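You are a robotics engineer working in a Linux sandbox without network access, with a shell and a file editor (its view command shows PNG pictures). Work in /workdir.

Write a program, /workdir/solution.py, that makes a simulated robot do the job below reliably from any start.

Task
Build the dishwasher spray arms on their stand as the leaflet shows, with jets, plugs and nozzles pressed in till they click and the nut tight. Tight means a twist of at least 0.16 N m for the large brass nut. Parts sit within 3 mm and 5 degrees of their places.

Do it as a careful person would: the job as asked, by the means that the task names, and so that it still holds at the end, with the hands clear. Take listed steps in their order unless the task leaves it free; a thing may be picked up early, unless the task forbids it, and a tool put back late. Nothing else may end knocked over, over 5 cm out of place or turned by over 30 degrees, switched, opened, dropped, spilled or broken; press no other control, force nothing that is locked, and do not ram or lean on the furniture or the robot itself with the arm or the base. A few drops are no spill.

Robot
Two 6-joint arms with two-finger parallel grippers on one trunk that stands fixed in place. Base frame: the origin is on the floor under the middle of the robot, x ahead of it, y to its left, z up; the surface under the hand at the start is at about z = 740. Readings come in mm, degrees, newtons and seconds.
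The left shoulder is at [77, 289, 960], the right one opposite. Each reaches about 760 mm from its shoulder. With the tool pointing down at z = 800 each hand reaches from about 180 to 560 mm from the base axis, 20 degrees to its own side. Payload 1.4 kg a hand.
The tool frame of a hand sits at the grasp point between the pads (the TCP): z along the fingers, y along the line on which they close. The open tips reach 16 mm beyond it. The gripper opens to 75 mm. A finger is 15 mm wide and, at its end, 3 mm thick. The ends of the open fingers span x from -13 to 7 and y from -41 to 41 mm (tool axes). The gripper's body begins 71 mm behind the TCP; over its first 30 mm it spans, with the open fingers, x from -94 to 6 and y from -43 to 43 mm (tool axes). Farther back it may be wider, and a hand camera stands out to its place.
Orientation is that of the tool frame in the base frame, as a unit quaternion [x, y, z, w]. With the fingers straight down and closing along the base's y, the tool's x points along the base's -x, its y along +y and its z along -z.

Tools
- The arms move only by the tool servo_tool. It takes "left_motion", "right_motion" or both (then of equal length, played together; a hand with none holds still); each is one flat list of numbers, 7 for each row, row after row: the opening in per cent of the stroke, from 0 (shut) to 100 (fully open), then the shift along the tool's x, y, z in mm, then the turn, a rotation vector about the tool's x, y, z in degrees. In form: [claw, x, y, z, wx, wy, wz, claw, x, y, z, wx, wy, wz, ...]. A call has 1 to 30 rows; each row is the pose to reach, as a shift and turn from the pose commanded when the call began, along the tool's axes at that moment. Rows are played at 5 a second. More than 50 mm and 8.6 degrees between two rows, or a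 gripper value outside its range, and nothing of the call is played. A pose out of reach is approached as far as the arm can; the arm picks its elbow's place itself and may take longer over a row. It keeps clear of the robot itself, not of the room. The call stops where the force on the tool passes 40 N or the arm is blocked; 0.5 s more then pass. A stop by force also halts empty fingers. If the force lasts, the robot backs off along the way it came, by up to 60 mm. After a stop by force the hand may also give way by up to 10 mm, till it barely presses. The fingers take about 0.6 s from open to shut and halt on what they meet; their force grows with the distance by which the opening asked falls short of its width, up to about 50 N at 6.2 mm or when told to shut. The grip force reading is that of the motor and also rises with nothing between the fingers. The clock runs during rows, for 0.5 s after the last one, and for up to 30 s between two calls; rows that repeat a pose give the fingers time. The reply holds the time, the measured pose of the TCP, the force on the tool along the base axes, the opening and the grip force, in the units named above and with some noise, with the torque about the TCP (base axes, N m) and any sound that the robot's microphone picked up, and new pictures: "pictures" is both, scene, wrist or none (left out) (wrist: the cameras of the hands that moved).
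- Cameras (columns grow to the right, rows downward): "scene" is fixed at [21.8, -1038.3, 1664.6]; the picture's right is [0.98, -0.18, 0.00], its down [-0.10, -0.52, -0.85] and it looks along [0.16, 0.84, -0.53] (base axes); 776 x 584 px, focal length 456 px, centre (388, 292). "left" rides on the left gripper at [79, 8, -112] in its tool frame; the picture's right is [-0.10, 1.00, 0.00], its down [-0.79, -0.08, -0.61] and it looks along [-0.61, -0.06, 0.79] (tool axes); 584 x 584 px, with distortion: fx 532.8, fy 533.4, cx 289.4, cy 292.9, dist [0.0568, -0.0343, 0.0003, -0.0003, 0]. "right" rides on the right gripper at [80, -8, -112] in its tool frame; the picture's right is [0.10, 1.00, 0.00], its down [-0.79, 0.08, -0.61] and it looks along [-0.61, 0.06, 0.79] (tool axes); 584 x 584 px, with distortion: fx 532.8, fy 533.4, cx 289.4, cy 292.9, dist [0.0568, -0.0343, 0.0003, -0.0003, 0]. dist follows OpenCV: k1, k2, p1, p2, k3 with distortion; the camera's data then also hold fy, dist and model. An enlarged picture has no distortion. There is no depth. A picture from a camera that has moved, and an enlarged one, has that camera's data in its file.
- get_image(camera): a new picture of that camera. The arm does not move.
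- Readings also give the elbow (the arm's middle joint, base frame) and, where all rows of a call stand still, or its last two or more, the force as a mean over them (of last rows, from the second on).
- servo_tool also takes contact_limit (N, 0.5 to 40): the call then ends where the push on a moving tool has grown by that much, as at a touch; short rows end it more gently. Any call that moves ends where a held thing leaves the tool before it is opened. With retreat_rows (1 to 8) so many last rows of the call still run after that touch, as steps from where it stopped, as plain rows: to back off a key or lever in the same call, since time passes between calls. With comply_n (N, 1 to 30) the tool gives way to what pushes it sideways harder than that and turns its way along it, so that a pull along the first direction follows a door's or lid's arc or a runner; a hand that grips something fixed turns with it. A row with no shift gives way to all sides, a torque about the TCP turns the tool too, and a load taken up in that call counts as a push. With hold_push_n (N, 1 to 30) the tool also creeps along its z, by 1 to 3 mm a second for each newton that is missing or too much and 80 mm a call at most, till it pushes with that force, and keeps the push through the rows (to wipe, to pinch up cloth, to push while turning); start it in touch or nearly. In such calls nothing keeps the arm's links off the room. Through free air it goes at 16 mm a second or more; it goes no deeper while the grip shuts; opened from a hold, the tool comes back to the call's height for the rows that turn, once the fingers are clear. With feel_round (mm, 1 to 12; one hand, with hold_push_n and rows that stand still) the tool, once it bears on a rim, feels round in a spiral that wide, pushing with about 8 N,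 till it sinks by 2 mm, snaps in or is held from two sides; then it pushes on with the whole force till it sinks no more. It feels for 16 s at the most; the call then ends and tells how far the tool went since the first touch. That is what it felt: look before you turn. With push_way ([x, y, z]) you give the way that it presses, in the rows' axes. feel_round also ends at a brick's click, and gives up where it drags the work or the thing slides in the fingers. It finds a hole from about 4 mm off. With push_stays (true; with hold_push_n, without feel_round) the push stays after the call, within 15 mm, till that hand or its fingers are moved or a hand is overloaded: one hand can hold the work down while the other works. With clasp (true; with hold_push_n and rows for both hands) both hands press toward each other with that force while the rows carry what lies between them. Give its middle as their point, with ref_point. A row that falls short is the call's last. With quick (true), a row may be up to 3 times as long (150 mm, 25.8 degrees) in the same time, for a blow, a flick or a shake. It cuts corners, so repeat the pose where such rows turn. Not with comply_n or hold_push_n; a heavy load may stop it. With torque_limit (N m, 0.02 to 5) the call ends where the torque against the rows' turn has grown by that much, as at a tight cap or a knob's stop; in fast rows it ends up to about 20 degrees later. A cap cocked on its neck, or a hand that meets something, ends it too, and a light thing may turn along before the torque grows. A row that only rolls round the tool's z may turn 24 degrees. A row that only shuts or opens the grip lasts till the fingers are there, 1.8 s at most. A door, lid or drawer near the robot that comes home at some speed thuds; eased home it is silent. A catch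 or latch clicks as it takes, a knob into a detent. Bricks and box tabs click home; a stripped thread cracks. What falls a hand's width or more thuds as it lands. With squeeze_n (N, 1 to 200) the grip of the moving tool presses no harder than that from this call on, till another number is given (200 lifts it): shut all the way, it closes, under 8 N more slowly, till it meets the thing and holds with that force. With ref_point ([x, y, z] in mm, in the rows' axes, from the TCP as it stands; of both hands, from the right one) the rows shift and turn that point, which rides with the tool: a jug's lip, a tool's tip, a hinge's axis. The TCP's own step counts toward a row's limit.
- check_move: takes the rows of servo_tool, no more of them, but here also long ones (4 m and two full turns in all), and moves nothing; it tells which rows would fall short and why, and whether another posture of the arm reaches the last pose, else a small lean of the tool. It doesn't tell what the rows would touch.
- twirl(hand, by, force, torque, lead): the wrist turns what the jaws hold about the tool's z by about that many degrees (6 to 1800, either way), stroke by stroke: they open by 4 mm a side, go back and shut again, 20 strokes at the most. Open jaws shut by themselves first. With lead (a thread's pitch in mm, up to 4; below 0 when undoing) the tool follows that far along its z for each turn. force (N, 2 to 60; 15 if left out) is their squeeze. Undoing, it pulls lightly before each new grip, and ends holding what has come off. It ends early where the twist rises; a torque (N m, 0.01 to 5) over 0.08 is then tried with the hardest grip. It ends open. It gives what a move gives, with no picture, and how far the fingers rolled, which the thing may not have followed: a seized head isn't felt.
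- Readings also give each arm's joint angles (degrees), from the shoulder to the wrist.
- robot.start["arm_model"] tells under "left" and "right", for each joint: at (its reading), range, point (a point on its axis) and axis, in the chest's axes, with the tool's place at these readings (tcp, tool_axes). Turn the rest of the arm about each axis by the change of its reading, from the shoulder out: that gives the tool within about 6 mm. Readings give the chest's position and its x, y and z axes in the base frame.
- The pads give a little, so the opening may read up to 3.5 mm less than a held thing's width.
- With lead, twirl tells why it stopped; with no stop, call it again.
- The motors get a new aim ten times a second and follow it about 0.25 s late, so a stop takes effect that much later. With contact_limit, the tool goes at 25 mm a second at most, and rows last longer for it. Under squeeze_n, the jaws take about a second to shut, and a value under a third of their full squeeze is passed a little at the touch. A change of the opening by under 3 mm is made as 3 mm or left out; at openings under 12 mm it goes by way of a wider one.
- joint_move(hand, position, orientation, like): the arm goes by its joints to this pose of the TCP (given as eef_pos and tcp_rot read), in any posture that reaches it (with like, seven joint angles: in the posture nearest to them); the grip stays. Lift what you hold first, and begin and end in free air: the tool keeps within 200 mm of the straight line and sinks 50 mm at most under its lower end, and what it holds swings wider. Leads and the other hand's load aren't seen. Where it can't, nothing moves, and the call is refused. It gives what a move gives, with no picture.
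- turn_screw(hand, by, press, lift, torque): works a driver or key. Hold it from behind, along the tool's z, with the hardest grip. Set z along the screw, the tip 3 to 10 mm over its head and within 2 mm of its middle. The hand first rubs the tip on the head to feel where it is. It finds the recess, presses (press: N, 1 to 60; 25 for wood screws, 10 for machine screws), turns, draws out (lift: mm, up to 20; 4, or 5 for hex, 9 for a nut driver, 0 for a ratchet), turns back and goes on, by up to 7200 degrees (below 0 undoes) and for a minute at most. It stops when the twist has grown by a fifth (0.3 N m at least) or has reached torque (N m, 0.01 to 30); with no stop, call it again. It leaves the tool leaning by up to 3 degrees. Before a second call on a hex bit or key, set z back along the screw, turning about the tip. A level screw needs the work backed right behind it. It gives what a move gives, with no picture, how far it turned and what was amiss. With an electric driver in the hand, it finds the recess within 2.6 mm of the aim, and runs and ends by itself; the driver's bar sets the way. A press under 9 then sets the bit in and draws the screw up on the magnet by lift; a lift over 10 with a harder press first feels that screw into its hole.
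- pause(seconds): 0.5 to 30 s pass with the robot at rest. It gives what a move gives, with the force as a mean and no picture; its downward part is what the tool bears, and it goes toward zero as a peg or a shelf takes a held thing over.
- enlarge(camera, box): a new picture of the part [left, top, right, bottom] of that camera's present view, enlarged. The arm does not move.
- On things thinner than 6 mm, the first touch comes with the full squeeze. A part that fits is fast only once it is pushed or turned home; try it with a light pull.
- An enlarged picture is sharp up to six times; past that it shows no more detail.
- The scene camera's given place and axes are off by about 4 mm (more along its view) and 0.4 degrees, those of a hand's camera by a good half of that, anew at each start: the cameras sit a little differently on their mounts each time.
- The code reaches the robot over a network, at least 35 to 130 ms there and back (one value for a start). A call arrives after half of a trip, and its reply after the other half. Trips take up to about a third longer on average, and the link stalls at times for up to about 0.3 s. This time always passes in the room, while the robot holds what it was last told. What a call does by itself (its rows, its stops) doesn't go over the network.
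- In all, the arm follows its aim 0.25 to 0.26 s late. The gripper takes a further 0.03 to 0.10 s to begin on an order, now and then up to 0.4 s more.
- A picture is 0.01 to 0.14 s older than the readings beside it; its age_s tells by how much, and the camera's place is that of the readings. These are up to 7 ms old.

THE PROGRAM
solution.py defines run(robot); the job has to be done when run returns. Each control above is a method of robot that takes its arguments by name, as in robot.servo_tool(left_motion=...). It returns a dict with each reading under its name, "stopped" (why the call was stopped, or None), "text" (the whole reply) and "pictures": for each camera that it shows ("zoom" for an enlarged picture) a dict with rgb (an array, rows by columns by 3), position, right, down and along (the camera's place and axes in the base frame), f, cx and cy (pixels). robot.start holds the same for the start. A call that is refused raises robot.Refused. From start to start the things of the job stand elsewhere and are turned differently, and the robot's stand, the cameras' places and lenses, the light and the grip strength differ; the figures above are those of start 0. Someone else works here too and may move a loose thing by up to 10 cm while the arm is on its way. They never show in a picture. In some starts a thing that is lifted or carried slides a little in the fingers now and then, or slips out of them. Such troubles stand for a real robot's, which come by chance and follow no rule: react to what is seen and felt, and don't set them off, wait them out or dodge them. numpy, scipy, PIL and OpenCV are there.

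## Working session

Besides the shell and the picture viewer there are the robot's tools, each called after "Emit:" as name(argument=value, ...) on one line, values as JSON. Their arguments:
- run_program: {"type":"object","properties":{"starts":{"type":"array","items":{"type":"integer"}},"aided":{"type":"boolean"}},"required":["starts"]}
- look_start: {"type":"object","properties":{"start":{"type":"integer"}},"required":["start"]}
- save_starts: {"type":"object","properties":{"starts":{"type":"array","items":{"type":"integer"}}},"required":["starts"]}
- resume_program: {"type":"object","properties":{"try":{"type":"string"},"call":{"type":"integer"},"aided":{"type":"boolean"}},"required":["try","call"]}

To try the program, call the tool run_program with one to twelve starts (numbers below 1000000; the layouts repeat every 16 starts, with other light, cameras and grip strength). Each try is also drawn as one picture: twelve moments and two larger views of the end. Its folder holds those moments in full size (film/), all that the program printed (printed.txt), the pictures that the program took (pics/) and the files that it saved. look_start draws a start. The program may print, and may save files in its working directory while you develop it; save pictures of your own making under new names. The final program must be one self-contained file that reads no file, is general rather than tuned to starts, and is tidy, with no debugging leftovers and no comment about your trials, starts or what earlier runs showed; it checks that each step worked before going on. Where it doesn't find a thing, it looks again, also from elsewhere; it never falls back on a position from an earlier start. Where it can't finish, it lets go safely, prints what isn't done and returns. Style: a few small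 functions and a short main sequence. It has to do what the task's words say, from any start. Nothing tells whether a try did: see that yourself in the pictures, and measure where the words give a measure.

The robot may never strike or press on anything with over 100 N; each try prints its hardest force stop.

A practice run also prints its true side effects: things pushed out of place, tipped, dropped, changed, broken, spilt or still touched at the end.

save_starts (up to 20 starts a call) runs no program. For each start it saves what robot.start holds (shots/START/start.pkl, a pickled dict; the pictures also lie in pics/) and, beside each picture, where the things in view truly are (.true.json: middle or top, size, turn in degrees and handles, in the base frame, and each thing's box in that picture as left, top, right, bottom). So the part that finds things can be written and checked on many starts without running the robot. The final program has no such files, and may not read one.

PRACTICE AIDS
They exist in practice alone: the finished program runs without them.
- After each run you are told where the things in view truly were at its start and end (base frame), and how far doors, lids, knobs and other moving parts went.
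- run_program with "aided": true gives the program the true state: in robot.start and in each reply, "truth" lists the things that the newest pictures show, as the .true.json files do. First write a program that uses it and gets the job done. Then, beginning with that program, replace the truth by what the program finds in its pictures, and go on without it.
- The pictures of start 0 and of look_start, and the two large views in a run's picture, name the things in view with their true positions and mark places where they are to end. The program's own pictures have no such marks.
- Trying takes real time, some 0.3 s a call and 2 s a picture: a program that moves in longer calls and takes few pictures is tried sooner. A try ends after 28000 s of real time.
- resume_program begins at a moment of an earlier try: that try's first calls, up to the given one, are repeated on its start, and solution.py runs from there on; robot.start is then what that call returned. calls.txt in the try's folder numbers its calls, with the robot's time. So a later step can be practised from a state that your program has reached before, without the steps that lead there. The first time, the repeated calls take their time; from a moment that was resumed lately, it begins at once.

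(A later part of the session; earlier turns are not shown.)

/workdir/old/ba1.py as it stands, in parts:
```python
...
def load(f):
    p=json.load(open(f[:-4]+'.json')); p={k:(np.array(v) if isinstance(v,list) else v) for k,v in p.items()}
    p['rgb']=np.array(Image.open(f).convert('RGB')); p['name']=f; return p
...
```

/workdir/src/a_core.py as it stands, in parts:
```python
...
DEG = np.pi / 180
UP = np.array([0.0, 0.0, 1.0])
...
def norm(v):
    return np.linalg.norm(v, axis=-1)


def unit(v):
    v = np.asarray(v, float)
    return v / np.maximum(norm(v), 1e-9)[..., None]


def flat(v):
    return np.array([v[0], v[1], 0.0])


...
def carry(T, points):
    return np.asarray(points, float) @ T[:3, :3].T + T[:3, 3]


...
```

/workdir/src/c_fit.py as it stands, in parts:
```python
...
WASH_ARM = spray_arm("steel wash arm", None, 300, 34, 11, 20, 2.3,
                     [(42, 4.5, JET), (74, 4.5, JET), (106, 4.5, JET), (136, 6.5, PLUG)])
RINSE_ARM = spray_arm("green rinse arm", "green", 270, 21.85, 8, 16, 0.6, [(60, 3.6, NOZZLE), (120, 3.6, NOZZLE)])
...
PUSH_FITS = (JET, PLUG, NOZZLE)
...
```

```bash
cd /workdir; cat > q23.py <<'EOF'
exec(open('dl.py').read())
rows=[]
for d in sorted(sum([glob.glob('runs/%s*'%r) for r in sys.argv[1:]],[])):
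    L=open(d+'/notes.txt').read().split('\n')
    T={pickle.load(open(f,'rb'))['call']:f for f in sorted(glob.glob(d+'/views/*.pkl'))}
    for i,l in enumerate(L):
        if 'landing' in l: call=int(l[1:].split()[0])
        if ' push 7' in l or (' landing ' in l and 'CHECKPOINT' in ''.join(L[i+1:i+3])):
            j=i
            while j<len(L)-1 and (' push ' in L[j] or 'TEXT' in L[j] or 'STOP' in L[j]): j+=1
            ok='snap' in ''.join(L[i-1:j+1])
            t=pickle.load(open(T[call],'rb')); (pn,P),(an,A)=t['tag']
            part={s.name:s for s in PUSH_FITS}[pn]; arm={s.name:s for s in (WASH_ARM,RINSE_ARM)}[an]
            tip=carry(P,UP*part.bottom); hole=min(arm.holes,key=lambda h:norm(carry(A,h[0])-tip))[0]
            base=np.array([77,289 if t['name']=='left' else -289,960.])
            r=tip-base; arc=-unit(flat(r))*(-r[2])/(norm(r[:2])-20)   # lateral drift per mm of descent
            s=np.sign(hole[0]); ax=np.array([A[:3,0]*s,A[:3,1]*s]); mouth=carry(A,hole); off=tip-mouth
            at0=ax@(off+arc*off[2])
            rows.append((pn[:4],abs(hole[0]),ok,*(ax@arc),*at0,off[2],*(ax@P[:3,2]/DEG),d[-2:],call))
for r in sorted(rows): print(r[0],r[1],'+' if r[2] else '-','drift %5.2f %5.2f  at mouth %5.2f %5.2f  h %.1f tilt %4.1f %4.1f'%r[3:10],*r[10:])
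EOF
timeout 200 python q23.py 040
```

```text
blue 42 - drift  0.22  0.16  at mouth -0.02  0.72  h 6.0 tilt  4.2 -0.5 66 388
blue 42 - drift  0.29  0.18  at mouth  0.22  0.64  h 2.6 tilt  5.8  0.1 64 327
blue 42 - drift  0.32  0.10  at mouth -0.23  0.37  h 4.9 tilt  5.1 -0.8 64 356
blue 42 - drift  0.34  0.05  at mouth  0.26  0.14  h 3.6 tilt  6.1 -0.0 64 380
blue 42 - drift  0.34  0.03  at mouth  0.48  0.41  h 3.1 tilt  4.0 -0.2 64 412
blue 42 - drift  0.35 -0.00  at mouth -0.12 -0.12  h -0.6 tilt  4.1 -0.1 64 437
blue 42 + drift  0.21 -0.18  at mouth  0.37 -0.13  h 4.5 tilt  4.7  0.6 57 264
blue 42 + drift  0.22  0.18  at mouth -0.01  0.35  h 4.3 tilt  5.4 -1.0 60 319
blue 42 + drift  0.22  0.18  at mouth -0.12  0.40  h 1.2 tilt  5.6 -3.5 66 604
blue 42 + drift  0.23 -0.19  at mouth  0.03 -0.57  h 4.8 tilt  4.6  0.2 67 365
blue 42 + drift  0.25 -0.13  at mouth -0.40 -0.50  h 4.9 tilt  5.6  0.0 66 337
blue 42 + drift  0.26  0.10  at mouth -0.25  0.20  h 3.5 tilt  4.7  0.8 57 403
blue 42 + drift  0.27 -0.12  at mouth  0.21 -0.40  h 3.9 tilt  4.4 -0.5 63 287
blue 42 + drift  0.28  0.11  at mouth  0.14 -0.04  h 3.8 tilt  4.4  1.2 63 430
blue 42 + drift  0.28  0.11  at mouth -0.02  0.41  h 4.9 tilt  4.5 -1.4 67 234
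blue 42 + drift  0.29  0.09  at mouth -0.07  0.32  h 4.2 tilt  5.6 -0.0 61 367
blue 42 + drift  0.29  0.16  at mouth  0.10  0.56  h 4.4 tilt  4.9 -0.7 60 223
blue 42 + drift  0.31 -0.09  at mouth  0.40 -0.78  h 2.9 tilt  5.4 -0.3 58 669
blue 42 + drift  0.33  0.08  at mouth  0.01  0.43  h 3.5 tilt  5.0  0.2 61 209
blue 42 + drift  0.33 -0.04  at mouth  0.27 -0.83  h 5.8 tilt  4.7 -0.8 64 472
blue 74 + drift  0.07 -0.28  at mouth  0.14 -0.32  h 1.9 tilt  3.0  0.2 63 140
blue 74 + drift  0.17  0.23  at mouth  0.09  0.50  h 2.8 tilt  4.5 -1.4 57 151
blue 74 + drift  0.19 -0.27  at mouth -0.48 -0.15  h 5.0 tilt  3.8  1.5 61 313
blue 74 + drift  0.20  0.26  at mouth -0.38  0.47  h 4.8 tilt  4.6  0.6 58 771
blue 74 + drift  0.21 -0.20  at mouth -0.11 -0.26  h 6.7 tilt  4.2  0.4 57 289
blue 74 + drift  0.21  0.26  at mouth  0.20  0.61  h 4.4 tilt  4.1  0.0 63 240
blue 74 + drift  0.22 -0.22  at mouth -0.08 -0.68  h 4.6 tilt  3.9 -0.9 67 325
blue 74 + drift  0.22 -0.18  at mouth -0.21 -0.66  h 5.4 tilt  3.2  1.2 64 230
blue 74 + drift  0.22 -0.19  at mouth  0.52 -0.39  h 2.5 tilt  2.8  0.1 64 154
blue 74 + drift  0.23  0.19  at mouth  0.00  0.81  h 4.7 tilt  3.8 -0.8 60 366
blue 74 + drift  0.23 -0.17  at mouth  0.17 -0.14  h 4.8 tilt  4.2  0.2 56 233
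blue 74 + drift  0.25 -0.15  at mouth -0.10 -0.65  h 4.5 tilt  4.6 -0.6 66 284
blue 74 + drift  0.28 -0.10  at mouth -0.37 -0.53  h 3.8 tilt  3.9  0.2 56 304
blue 74 + drift  0.29  0.19  at mouth  0.09  0.32  h 5.5 tilt  5.0 -0.1 60 134
blue 74 + drift  0.29  0.13  at mouth  0.06  0.26  h 6.4 tilt  4.1  0.5 67 180
blue 74 + drift  0.30  0.01  at mouth  0.49  0.21  h 4.6 tilt  4.3 -0.4 66 196
blue 74 + drift  0.33 -0.10  at mouth  0.38 -0.64  h 5.0 tilt  3.6  0.6 58 568
blue 74 + drift  0.34  0.09  at mouth  0.02  0.90  h 5.3 tilt  3.9 -0.2 61 181
blue 74 + drift  0.35  0.20  at mouth  0.06  0.50  h 2.8 tilt  5.0  0.2 62 167
blue 106 - drift  0.14  0.27  at mouth -0.35 -0.03  h 2.3 tilt  5.7  1.4 58 496
blue 106 - drift  0.14  0.26  at mouth -0.24  0.55  h 4.2 tilt  5.4 -0.8 58 515
blue 106 - drift  0.14  0.29  at mouth -0.06  0.76  h 3.8 tilt  4.8 -0.4 59 148
blue 106 - drift  0.16  0.25  at mouth -0.04  0.48  h 5.2 tilt  2.9  0.8 57 195
blue 106 - drift  0.16  0.25  at mouth -0.04  0.82  h 5.2 tilt  4.4  0.2 57 175
blue 106 - drift  0.19  0.29  at mouth  0.09  0.69  h 2.6 tilt  5.0  1.3 58 718
blue 106 - drift  0.24  0.24  at mouth  0.24  0.57  h 4.1 tilt  5.4 -0.8 59 212
blue 106 - drift  0.27  0.14  at mouth  0.39  0.70  h 4.2 tilt  5.6  0.2 56 140
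blue 106 - drift  0.28  0.20  at mouth  0.43  0.66  h 4.7 tilt  5.1 -0.6 59 275
blue 106 - drift  0.31  0.16  at mouth  0.13  0.53  h 5.2 tilt  4.1 -0.5 59 344
blue 106 - drift  0.34  0.11  at mouth  0.18  0.81  h 3.9 tilt  4.6 -1.0 59 407
blue 106 - drift  0.36 -0.08  at mouth  0.07 -0.61  h 5.7 tilt  4.5  0.0 58 395
blue 106 - drift  0.36  0.10  at mouth  0.78  0.53  h 3.5 tilt  4.6  0.1 58 133
blue 106 - drift  0.36  0.09  at mouth  0.29  0.82  h 4.8 tilt  6.0 -0.1 58 200
blue 106 - drift  0.37  0.05  at mouth -0.07  0.36  h 4.5 tilt  4.4  0.1 58 264
blue 106 - drift  0.38 -0.01  at mouth  0.22 -0.15  h 2.8 tilt  3.6 -0.2 58 333
blue 106 + drift  0.17 -0.30  at mouth -0.11 -0.37  h 5.7 tilt  4.6 -0.2 61 242
blue 106 + drift  0.19  0.29  at mouth  0.25  0.61  h 4.2 tilt  4.6  0.9 58 738
blue 106 + drift  0.21  0.22  at mouth -0.47  0.39  h 4.7 tilt  4.9 -0.6 60 278
blue 106 + drift  0.21 -0.25  at mouth  0.22 -0.58  h 4.3 tilt  5.3 -0.6 67 286
blue 106 + drift  0.22 -0.22  at mouth -0.39 -0.50  h 5.2 tilt  4.8  0.7 57 240
blue 106 + drift  0.23 -0.20  at mouth  0.58 -0.71  h 6.1 tilt  3.8  0.3 56 196
blue 106 + drift  0.24 -0.19  at mouth  0.16 -0.12  h 3.6 tilt  3.3  0.2 64 177
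blue 106 + drift  0.25 -0.18  at mouth  0.07 -0.73  h 3.8 tilt  6.1  0.2 66 236
blue 106 + drift  0.25  0.17  at mouth -0.25  0.44  h 3.1 tilt  4.1 -0.4 56 155
blue 106 + drift  0.29  0.13  at mouth -0.11  0.70  h 3.4 tilt  5.4 -2.3 57 351
blue 106 + drift  0.29 -0.16  at mouth  0.44 -0.70  h 5.2 tilt  4.2  0.3 63 196
blue 106 + drift  0.30  0.23  at mouth -0.08  0.28  h 4.3 tilt  6.0 -0.0 64 272
blue 106 + drift  0.30  0.15  at mouth  0.27  0.17  h 2.6 tilt  5.3 -0.5 63 345
blue 106 + drift  0.31  0.22  at mouth  0.49  0.49  h 3.8 tilt  4.7 -0.0 60 180
blue 106 + drift  0.31  0.16  at mouth  0.01  0.82  h 4.5 tilt  3.3  0.1 67 145
blue 106 + drift  0.32  0.00  at mouth  0.26  0.18  h 3.4 tilt  4.9  0.3 66 172
blue 106 + drift  0.34  0.08  at mouth  0.01  0.69  h 4.5 tilt  4.6 -0.5 59 489
blue 106 + drift  0.35 -0.11  at mouth -0.20 -0.73  h 4.3 tilt  4.9 -0.2 58 612
blue 106 + drift  0.36  0.22  at mouth -0.11  0.84  h 5.3 tilt  4.4  0.5 62 137
blue 106 + drift  0.37  0.10  at mouth  0.14  0.39  h 5.6 tilt  4.2 -0.3 61 136
red  136 - drift  0.27 -0.20  at mouth  0.62  0.72  h 4.3 tilt  5.1 -0.3 60 449
red  136 - drift  0.27 -0.20  at mouth  0.38 -0.11  h 3.9 tilt  3.2 -0.1 60 464
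red  136 - drift  0.27 -0.19  at mouth  0.59  0.50  h 4.6 tilt  5.0 -0.2 60 574
red  136 - drift  0.27 -0.20  at mouth  0.45  0.41  h 3.7 tilt  4.8  0.9 60 518
red  136 - drift  0.27 -0.19  at mouth  0.34  0.08  h 3.8 tilt  4.2 -0.1 60 700
red  136 - drift  0.27 -0.19  at mouth  0.72  0.91  h 5.3 tilt  4.8  0.2 60 644
red  136 - drift  0.27 -0.20  at mouth  0.21  0.51  h 2.6 tilt  4.5 -0.2 60 533
red  136 - drift  0.27 -0.19  at mouth  0.40  0.48  h 2.9 tilt  3.0  1.8 60 631
red  136 - drift  0.27 -0.19  at mouth  0.70 -0.03  h 3.4 tilt  3.4 -0.6 60 589
red  136 - drift  0.28 -0.20  at mouth -0.02 -0.30  h 1.9 tilt  5.4  0.3 60 686
red  136 - drift  0.30  0.15  at mouth  0.63  0.10  h 4.9 tilt  4.5  0.6 64 539
red  136 - drift  0.31  0.15  at mouth  0.64  0.27  h 2.9 tilt  3.9 -0.4 64 556
red  136 - drift  0.31  0.14  at mouth  0.61 -0.22  h 3.4 tilt  4.3  1.4 57 432
red  136 - drift  0.31  0.13  at mouth  0.79  0.10  h 4.2 tilt  3.4  0.2 57 452
red  136 - drift  0.34 -0.23  at mouth  1.19 -0.34  h 4.1 tilt  3.3  0.9 61 406
red  136 - drift  0.35 -0.20  at mouth  0.91  0.27  h 6.7 tilt  3.7  0.1 61 502
red  136 - drift  0.35 -0.20  at mouth  1.04 -0.47  h 5.6 tilt  3.1 -0.2 61 488
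red  136 - drift  0.36 -0.22  at mouth  0.79 -0.38  h 2.8 tilt  3.2  0.6 61 426
red  136 + drift  0.24 -0.26  at mouth  0.53  0.21  h 3.2 tilt  4.4 -0.5 67 397
red  136 + drift  0.25  0.22  at mouth  0.63  0.50  h 2.3 tilt  4.0 -0.4 60 395
red  136 + drift  0.29 -0.20  at mouth  0.90  0.49  h 4.3 tilt  4.6  0.4 63 512
red  136 + drift  0.30  0.14  at mouth  0.79 -0.08  h 6.3 tilt  4.5  0.9 64 501
red  136 + drift  0.30  0.23  at mouth  0.71  0.13  h 5.9 tilt  4.7  0.2 58 801
red  136 + drift  0.31  0.20  at mouth  0.68 -0.28  h 5.7 tilt  3.2 -0.5 67 445
red  136 + drift  0.31  0.13  at mouth  0.43  0.08  h 4.4 tilt  3.8  1.4 57 499
red  136 + drift  0.32  0.15  at mouth  0.67 -0.21  h 3.7 tilt  4.8 -0.8 63 461
red  136 + drift  0.37 -0.15  at mouth  0.36 -0.09  h 3.8 tilt  4.7 -0.1 58 839
yell 60 - drift  0.06  0.20  at mouth -0.20  0.33  h 6.4 tilt  6.1  0.5 63 576
yell 60 - drift  0.23  0.01  at mouth  0.20  0.54  h 4.4 tilt  6.6  0.1 58 904
yell 60 + drift  0.07  0.20  at mouth -0.03  0.05  h 4.9 tilt  6.8 -0.4 63 590
yell 60 + drift  0.10 -0.20  at mouth -0.10 -0.13  h 6.1 tilt  6.3 -0.6 63 633
yell 60 + drift  0.23  0.04  at mouth  0.35 -0.02  h 4.5 tilt  7.3  0.1 58 920
yell 60 + drift  0.24  0.04  at mouth  0.25  0.25  h 5.5 tilt  6.2  0.6 57 745
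yell 120 - drift  0.06 -0.19  at mouth  0.11 -0.27  h 4.9 tilt  7.0 -1.5 58 969
yell 120 - drift  0.06 -0.22  at mouth  0.09 -0.56  h 3.4 tilt  5.0  0.5 63 692
yell 120 - drift  0.07 -0.22  at mouth -0.23 -0.35  h 3.9 tilt  6.5 -0.4 63 729
yell 120 - drift  0.08 -0.22  at mouth -0.32 -0.56  h 5.7 tilt  6.5 -0.4 63 672
yell 120 - drift  0.09 -0.19  at mouth -0.23 -0.41  h 2.4 tilt  5.6  1.0 58 994
yell 120 - drift  0.09 -0.19  at mouth -0.22 -0.20  h 5.1 tilt  5.2  0.6 58 1032
yell 120 - drift  0.11 -0.22  at mouth -0.42 -0.45  h 3.2 tilt  7.3  0.5 57 810
yell 120 - drift  0.13 -0.18  at mouth -0.16  0.07  h 5.7 tilt  6.4  0.1 67 583
yell 120 - drift  0.13 -0.21  at mouth -0.12 -0.19  h 3.5 tilt  6.9  1.3 63 744
yell 120 - drift  0.14 -0.18  at mouth -0.19 -0.66  h 6.1 tilt  6.3  0.1 67 535
yell 120 - drift  0.14 -0.18  at mouth -0.08 -0.25  h 3.1 tilt  5.2 -0.6 67 601
yell 120 - drift  0.15 -0.18  at mouth -0.18 -0.13  h 3.9 tilt  6.5  0.9 67 641
yell 120 - drift  0.15 -0.18  at mouth  0.06 -0.27  h 3.6 tilt  7.3 -0.8 67 554
yell 120 - drift  0.15 -0.20  at mouth -0.35 -0.45  h 4.5 tilt  6.2  0.2 63 783
yell 120 - drift  0.16 -0.17  at mouth -0.20 -0.26  h 4.7 tilt  5.7  0.1 67 659
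yell 120 - drift  0.16 -0.19  at mouth -0.15 -0.90  h 5.8 tilt  5.8 -0.9 63 798
yell 120 - drift  0.18 -0.18  at mouth -0.30 -0.28  h 3.2 tilt  7.2  0.3 63 930
yell 120 - drift  0.19 -0.18  at mouth -0.01 -0.68  h 4.3 tilt  5.5  0.2 63 1004
yell 120 - drift  0.19 -0.18  at mouth  0.17 -0.01  h 3.7 tilt  5.6  0.4 63 1046
yell 120 - drift  0.21 -0.16  at mouth -0.14 -0.60  h 5.2 tilt  6.7 -0.5 63 988
yell 120 - drift  0.21 -0.16  at mouth -0.10 -0.34  h 3.9 tilt  4.5  0.3 63 836
yell 120 - drift  0.22 -0.14  at mouth  0.18 -0.26  h 4.8 tilt  5.2  0.2 63 913
yell 120 - drift  0.22 -0.15  at mouth  0.55 -0.28  h 2.9 tilt  6.3 -0.3 63 859
yell 120 - drift  0.26  0.09  at mouth  0.69 -0.55  h 3.6 tilt  7.1  0.8 60 1014
yell 120 - drift  0.27  0.09  at mouth -0.06  0.71  h 3.7 tilt  4.7 -1.0 60 939
yell 120 - drift  0.27  0.07  at mouth  0.59 -0.31  h 3.7 tilt  6.6  1.3 60 903
yell 120 - drift  0.28  0.02  at mouth  0.43  0.63  h 4.3 tilt  6.1 -0.6 60 960
yell 120 - drift  0.28 -0.03  at mouth  0.39 -0.21  h 4.3 tilt  5.6  0.1 60 846
yell 120 - drift  0.28  0.04  at mouth  0.26 -0.85  h 3.8 tilt  4.6 -0.5 60 994
yell 120 - drift  0.28 -0.02  at mouth  0.05 -0.08  h 4.5 tilt  6.1 -0.2 57 575
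yell 120 - drift  0.28  0.02  at mouth  0.21  0.76  h 5.1 tilt  4.9  0.2 57 651
yell 120 - drift  0.28 -0.01  at mouth  0.72 -0.55  h 4.4 tilt  4.6 -0.0 60 883
yell 120 - drift  0.28 -0.03  at mouth  0.43 -0.83  h 3.8 tilt  5.1  0.5 57 596
yell 120 - drift  0.29 -0.03  at mouth  0.35 -0.54  h 3.1 tilt  7.5  1.1 60 822
yell 120 - drift  0.29  0.01  at mouth  0.12  0.31  h 2.4 tilt  5.3  0.7 57 634
yell 120 + drift  0.08 -0.18  at mouth  0.09  0.28  h 4.5 tilt  5.5  1.2 57 702
```

```bash
cd /workdir; for s in 57 63; do grep -E "=====| push |snap|TROUB" runs/040_start$s/notes.txt | cut -c1-110 | awk '/=====/{print; next}{print}' | head -62 | sed -E 's/\[([0-9]+) [0-9]+s\]/\1/' | paste - - - - | cut -c1-260; done
```

```text
0 ===== 0 calibrating at the leaflet cpu 1	30 ===== 1 finding the parts cpu 12	78 ===== 2 drawing the stand within reach cpu 44	78 ===== 3 the lower ring cpu 44
96 ===== 4 the wash arm cpu 46	116 ===== 5 jet 1 cpu 49	153 push 7 [ -2.06  -0.97 -10.1 ] [-1.5, 2.6, 7.0] 14.5	154 TEXT heard: snap
154 push 13 [ -3.21  -1.35 -18.95] [-4.9, 5.9, 14.5] 14.5	157 ===== 6 jet 2 cpu 53	177 push 7 [ -2.75   1.41 -10.34] [-1.2, 0.9, 7.3] 14.3	178 push 13 [ -4.15  -0.16 -13.76] [-2.3, 1.7, 15.5] 14.3
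179 push 17 [ -4.25  -0.52 -15.23] [-1.4, -0.3, 19.0] 14.3	180 push 21 [ -5.08   0.   -17.79] [-1.3, 1.8, 23.1] 14.3	197 push 7 [ -2.14   1.1  -10.82] [-1.6, 2.6, 7.7] 14.3	198 push 13 [ -3.28   0.03 -14.09] [-0.1, -0.6, 13.7] 14.3
199 push 17 [ -4.01  -0.32 -16.31] [-2.3, 3.0, 19.0] 14.3	200 push 21 [ -4.64  -1.02 -18.43] [-1.6, 2.6, 23.2] 14.3	204 TROUBLE a blue jet does not click in	242 push 7 [-0.57  0.72 -9.05] [2.6, -0.9, 8.2] 14.3
243 TEXT heard: snap	243 push 13 [ -0.33   1.53 -17.5 ] [0.9, -0.7, 13.4] 14.3	246 ===== 7 jet 3 cpu 63	266 push 7 [-0.45  0.67 -6.96] [1.4, -0.7, 8.5] 14.5
267 push 13 [ -0.97   1.48 -14.46] [1.4, 2.0, 14.9] 14.5	268 TEXT heard: snap	268 push 17 [ -1.92   1.64 -16.96] [1.4, 1.0, 19.6] 14.5	271 ===== 8 jet 4 cpu 65
291 push 7 [-0.04  0.9  -8.61] [2.8, 0.3, 8.7] 14.3	292 TEXT heard: snap	292 push 13 [ -0.68   1.79 -15.76] [2.0, -0.2, 13.6] 14.3	295 ===== 9 jet 5 cpu 67
353 push 7 [ -1.43  -0.15 -13.08] [0.3, -0.2, 7.2] 14.3	354 TEXT heard: snap	354 push 13 [ -1.94  -1.26 -21.79] [-0.9, 1.6, 13.3] 14.3	357 ===== 10 jet 6 cpu 76
405 push 7 [-1.02 -0.85 -8.12] [1.5, -1.6, 8.1] 14.3	406 TEXT heard: snap	406 push 13 [ -2.12  -1.5  -16.64] [-2.1, 3.5, 12.7] 14.3	409 ===== 11 plug 1 cpu 83
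434 push 7 [ -4.09   2.59 -13.35] [1.5, 0.4, 9.1] 20.2	435 push 13 [ -5.24   3.32 -15.77] [0.5, 0.7, 13.8] 20.2	436 push 17 [ -5.79   3.52 -17.93] [1.0, 0.8, 20.0] 20.2	437 push 21 [ -8.21   4.4  -20.73] [1.2, 0.2, 23.2] 20.2
454 push 7 [ -4.82   2.8  -14.42] [0.4, -0.4, 7.8] 20.2	455 push 13 [ -5.29   3.29 -17.39] [1.6, 0.3, 16.7] 20.0	456 push 17 [ -5.67   3.48 -18.7 ] [0.8, 1.0, 20.4] 20.0	457 push 21 [ -8.09   4.03 -21.77] [-0.3, 0.6, 23.1] 20.0
461 TROUBLE a red plug does not click in	463 TROUBLE no place was found for the red plug	465 TROUBLE no place was found for the red plug	467 TROUBLE no place was found for the red plug
469 TROUBLE no place was found for the red plug	476 ===== 12 plug 2 cpu 97	501 push 7 [ -1.91   0.87 -19.6 ] [1.9, -0.5, 6.6] 20.5	502 TEXT heard: snap
502 push 13 [ -1.35   1.21 -23.54] [1.3, 0.1, 13.8] 20.5	505 ===== 13 the spacer cpu 99	508 TROUBLE the orange spacer is not where it was	536 ===== 14 the rinse arm cpu 108
557 ===== 15 nozzle 1 cpu 111	577 push 7 [ -3.73  -4.04 -16.99] [1.1, 1.8, 6.6] 12.2		
0 ===== 0 calibrating at the leaflet cpu 0	30 ===== 1 finding the parts cpu 14	74 ===== 2 drawing the stand within reach cpu 46	74 ===== 3 the lower ring cpu 46
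98 ===== 4 the wash arm cpu 48	116 ===== 5 jet 1 cpu 51	142 push 7 [-2.02  2.51 -9.82] [0.5, 0.6, 7.6] 14.0	143 TEXT heard: snap
143 push 13 [ -3.2    3.85 -17.39] [-1.2, 0.4, 15.2] 14.0	146 ===== 6 jet 2 cpu 53	159 TROUBLE the blue jet is not where it was	198 push 7 [ -0.17   0.14 -11.91] [-0.3, 0.3, 7.3] 14.0
199 TEXT heard: snap	199 push 13 [  0.18   1.06 -20.06] [-3.3, 0.7, 13.0] 14.0	202 ===== 7 jet 3 cpu 61	242 push 7 [-1.77 -1.73 -9.43] [-0.6, -0.9, 6.9] 14.4
243 push 13 [ -1.7   -2.55 -14.65] [0.7, 1.1, 11.1] 14.4	244 TEXT heard: snap	244 push 17 [ -1.67  -3.16 -17.98] [-2.2, -1.5, 19.2] 14.4	247 ===== 8 jet 4 cpu 67
289 push 7 [-1.15  1.63 -7.61] [-2.7, 0.8, 7.8] 14.4	290 TEXT heard: snap	290 push 13 [ -1.09   2.92 -15.24] [-1.0, 0.4, 13.5] 14.4	293 ===== 9 jet 5 cpu 73
347 push 7 [ -1.42   0.5  -12.81] [-1.9, 1.9, 8.4] 14.0	348 TEXT heard: snap	348 push 13 [ -1.67  -0.11 -20.28] [0.4, 1.3, 13.2] 14.0	351 ===== 10 jet 6 cpu 81
432 push 7 [-1.44  0.49 -7.6 ] [-0.8, 0.8, 7.0] 14.0	433 TEXT heard: snap	433 push 13 [ -2.89   0.28 -15.55] [0.1, 0.3, 13.6] 14.0	436 ===== 11 plug 1 cpu 93
463 push 7 [ -0.52   2.25 -18.52] [0.5, -1.7, 5.8] 20.3	464 TEXT heard: snap	464 push 13 [  0.27   2.61 -22.21] [-1.8, 0.0, 14.5] 20.3	467 ===== 12 plug 2 cpu 96
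514 push 7 [ -1.78   0.96 -18.51] [1.6, -0.6, 5.5] 19.9	515 TEXT heard: snap	515 push 13 [ -2.19   0.53 -22.67] [-1.5, 5.2, 14.4] 19.9	518 ===== 13 the spacer cpu 105
540 ===== 14 the rinse arm cpu 107	560 ===== 15 nozzle 1 cpu 110	578 push 7 [-1.28 -1.65 -8.85] [-0.4, -1.6, 8.7] 12.5	579 push 13 [ -2.    -2.57 -11.94] [-0.6, -0.6, 14.0] 12.5
580 push 17 [ -2.72  -3.11 -14.43] [0.8, -0.4, 19.3] 12.5	581 push 21 [ -4.69  -3.93 -17.32] [-1.8, -0.3, 23.3] 12.5	592 push 7 [ -1.02  -1.56 -10.3 ] [1.8, -0.3, 6.6] 12.5	593 TEXT heard: snap
593 push 13 [ -1.98  -3.47 -18.14] [0.6, -0.1, 13.6] 12.5	596 ===== 16 nozzle 2 cpu 112	635 push 7 [ -1.7   -0.37 -10.7 ] [-0.4, -0.2, 8.7] 12.5	636 TEXT heard: snap
636 push 13 [ -2.54   0.28 -17.57] [1.0, 0.5, 12.4] 12.5	639 ===== 17 nozzle 3 cpu 119	650 TROUBLE the yellow nozzle is not held properly	674 push 7 [ -4.88  -1.07 -18.53] [0.6, 1.4, 7.2] 12.1
675 push 13 [ -5.59  -0.81 -23.44] [1.4, 1.2, 14.4] 12.1	676 push 17 [ -5.43  -0.65 -25.92] [0.1, -1.1, 18.6] 12.1	677 push 21 [ -5.44  -1.14 -28.92] [0.0, -2.1, 22.2] 12.1	694 push 7 [ -5.38  -1.61 -18.31] [0.6, 0.6, 6.9] 12.1
695 push 13 [ -6.06  -1.28 -23.03] [-0.3, 0.7, 13.1] 12.1	696 push 17 [ -6.13  -1.4  -25.66] [-1.5, -1.7, 18.9] 12.1		
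```

```bash
cd /workdir; timeout 550 python q2b.py 040_start58:3:jet 040_start59:2:jet 040_start64:3:jet 040_start66:1:jet 040_start60:2:plug 040_start61:1:plug; for s in 58 59; do awk '/===== 5 /{f=1} f' runs/040_start$s/notes.txt | grep -v "TEXT" | cut -c1-170 | sed -n 5,30p; done
```

```text
040_start58 139 blue 106 tip [ 0.05 -0.43 -7.47] rel tilt [-0.85  2.75] slip [0.04 0.05 0.1 ] bar [ 4.78 -2.51] 0.79 0.81
040_start58 206 blue 106 tip [ 0.28 -0.58 -7.84] rel tilt [-0.42  2.24] slip [-0.02 -0.07  0.2 ] bar [ 4.8  -2.64] 0.79 0.82
040_start58 270 blue 106 tip [ 0.51 -0.8  -8.04] rel tilt [-2.08  2.77] slip [-0.19 -0.11  0.55] bar [ 4.74 -1.79] 0.78 0.78
040_start59 154 blue 106 tip [ 0.66 -0.41 -8.25] rel tilt [-2.81  1.73] slip [-0.14 -0.08  0.42] bar [ 6.49 -3.01] 0.7 0.8
040_start59 218 blue 106 tip [ 0.6  -0.63 -8.49] rel tilt [-1.26  0.42] slip [-0.19 -0.04  0.62] bar [ 5.93 -1.16] 0.72 0.8
040_start64 333 blue 42 tip [-0.29 -0.16 -7.61] rel tilt [ 2.37 -0.35] slip [-0.01  0.02 -0.  ] bar [ 2.97 -0.85] 0.83 0.63
040_start64 362 blue 42 tip [-0.28 -0.1  -7.9 ] rel tilt [ 1.19 -1.25] slip [-0.04  0.    0.05] bar [ 2.96 -0.7 ] 0.83 0.62
040_start64 386 blue 42 tip [-0.28 -0.26 -7.43] rel tilt [2.37 1.06] slip [-0.12  0.05  0.18] bar [ 3.29 -1.6 ] 0.82 0.61
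040_start66 394 blue 42 tip [ 1.59 -0.32 -4.4 ] rel tilt [2.98 2.52] slip [-0.07  0.01  0.14] bar [-0.2 -1.7] 0.76 0.47
040_start60 455 red  -136 tip [-6.24  0.11 -8.79] rel tilt [ 0.1  -0.17] slip [-0.08  0.1  -0.05] bar [-4.05  0.68] 0.66 0.65
040_start60 470 red  -136 tip [-0.73 -0.17 -8.61] rel tilt [1.94 0.18] slip [-0.18  0.12  0.06] bar [-4.02  0.69] 0.66 0.66
040_start61 412 red  -136 tip [-5.07  0.64 -2.22] rel tilt [  2.16 -11.51] slip [-0.07 -0.02  0.1 ] bar [-3.03  8.44] 0.75 0.73
[122 428s] gripped left 0.52 14.5 [ 0.44 -0.3   0.83]
[124 432s] load blue jet [-0.39 -0.11 11.87] [-0.8  -0.11 -2.04] [-0.4   0.34 -0.35] 0.74 1 14.5
[124 432s] setting left 0.97 -45.57
[126 441s] load blue jet [-0.53 -0.11 12.03] [-0.14 -0.    0.16] [-0.04  0.02 -0.06] 0.82 1 14.5
[126 441s] measure [-1.36 -3.4  13.86] [ 4.83 -0.04] [-0.23  0.34  0.87] 139.9 1 0.84
[126 441s] landing 5.17 12.86
[129 446s] load blue jet [-0.44 -0.11 11.96] [ 0.09  0.   -0.07] [0.01 0.28 0.03] 0.79 1 14.5
[129 447s] measure [-1.64 -0.25  6.76] [4.6  0.25] [-0.15  0.27  0.86] 139.8 1 0.74
[129 447s] landing 0.77 5.68
[133 453s] load blue jet [-0.47 -0.1  12.  ] [-0.03  0.01  0.04] [-0.07 -0.09  0.02] 0.8 1 14.5
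[133 453s] measure [-0.5   0.16  3.52] [4.6  0.07] [ 0.38 -0.01  0.86] 139.9 1 0.73
[133 453s] landing 0.49 2.47
[135 459s] push 7 [ -0.76   0.82 -11.77] [-0.1, -0.5, 6.7] 14.5
[136 461s] push 13 [ -1.32   0.58 -16.38] [-0.5, -0.4, 13.6] 14.5
[137 464s] push 17 [ -1.81   0.03 -19.69] [-0.2, 0.2, 18.2] 14.5
[138 466s] push 21 [ -2.12   0.05 -21.4 ] [-1.4, 2.1, 24.1] 14.5
[143 478s] load blue jet [-0.5  -0.13 12.06] [-0.04 -0.03  0.06] [0.19 0.06 0.31] 0.75 1 14.5
[143 480s] measure [-3.21  2.38  1.42] [ 0.02 -1.97] [-2.72  1.89  2.45] 140.9 9 0.48
[143 480s] landing 3.79 0.63
[148 488s] load blue jet [-0.5  -0.09 12.01] [ 0.    0.04 -0.05] [-0.13 -0.18 -0.08] 0.78 1 14.5
[148 491s] measure [-2.83  2.22  1.07] [ 3.41 -1.93] [-3.02  1.82  2.45] 140.9 9 0.47
[148 491s] landing 3.57 0.09
[153 499s] load blue jet [-0.51 -0.11 12.04] [-0.01 -0.02  0.03] [0.09 0.01 0.07] 0.77 1 14.5
[153 501s] measure [-2.91  2.37  1.58] [ 3.45 -1.82] [-2.49  1.82  2.45] 140.8 9 0.47
[153 501s] landing 3.55 0.64
[158 510s] load blue jet [-0.51 -0.11 12.02] [ 0.   -0.   -0.02] [ 0.06 -0.08  0.02] 0.78 1 14.5
[128 417s] colours [] []
[128 417s] swing 84.71 85.31
[128 418s] holes [2.64 1.24 1.95 0.53 1.94 0.46]
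[128 418s] direct blue jet [434.71 367.26 748.06] 0.93 left
[131 424s] refit blue jet [435.43 367.83 749.18] [0.72 0.57 1.12] [-0.39 -0.26  0.16] 0.83
[139 432s] gripped left 0.87 14.1 [ 0.63 -0.3  -0.65]
[141 436s] load blue jet [-1.69 -0.15 10.84] [-1.21 -0.15 -1.91] [0.29 0.02 0.27] 0.75 1 14.1
[141 436s] setting left 0.81 -45.75
[143 446s] load blue jet [-1.73 -0.18 10.9 ] [-0.05 -0.02  0.07] [0.03 0.14 0.09] 0.79 1 14.4
[143 446s] measure [ 2.55 -2.36 13.32] [ 4.27 -0.34] [ 0.86 -1.15 -0.74] 84.7 1 0.79
[143 446s] landing 5.35 12.12
[148 453s] load blue jet [-1.78 -0.16 11.  ] [-0.04  0.01  0.1 ] [-0.19  0.31 -0.04] 0.77 1 14.4
[148 453s] measure [-0.6  -0.31  3.75] [ 4.76 -0.44] [ 1.09 -1.19 -0.74] 84.6 1 0.75
[148 453s] landing 0.32 2.6
[150 458s] push 7 [ -2.46   0.47 -12.34] [0.2, -0.1, 7.9] 14.4
[151 460s] push 13 [ -3.29  -0.44 -19.47] [-1.8, 1.5, 12.6] 14.4
[152 463s] push 17 [ -3.08  -0.76 -21.68] [-1.7, 1.5, 20.2] 14.4
[153 466s] push 21 [ -2.99  -0.8  -23.23] [-2.7, 1.6, 23.8] 14.4
[158 479s] load blue jet [-1.77 -0.14 10.89] [ 0.01  0.02 -0.11] [-0.28 -0.4  -0.27] 0.71 1 14.4
[158 479s] measure [-1.49  0.37 -5.58] [ 1.2  -1.43] [-0.55  1.25  8.44] 84.6 1 0.63
[158 479s] landing 3.2 -6.11
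[163 486s] load blue jet [-1.79 -0.13 10.9 ] [-0.02  0.01  0.01] [-0.11 -0.1  -0.1 ] 0.7 1 14.4
[163 486s] measure [-1.64  0.34 -5.13] [ 2.69 -0.38] [0.47 1.81 8.49] 85.8 1 0.59
[163 486s] landing 3.13 -5.35
[168 493s] load blue jet [-1.83 -0.16 11.04] [-0.04 -0.02  0.14] [0.05 0.37 0.08] 0.71 1 14.4
[168 493s] measure [-1.45  0.27 -5.25] [ 2.61 -0.71] [0.87 1.94 8.55] 86.7 1 0.6
```

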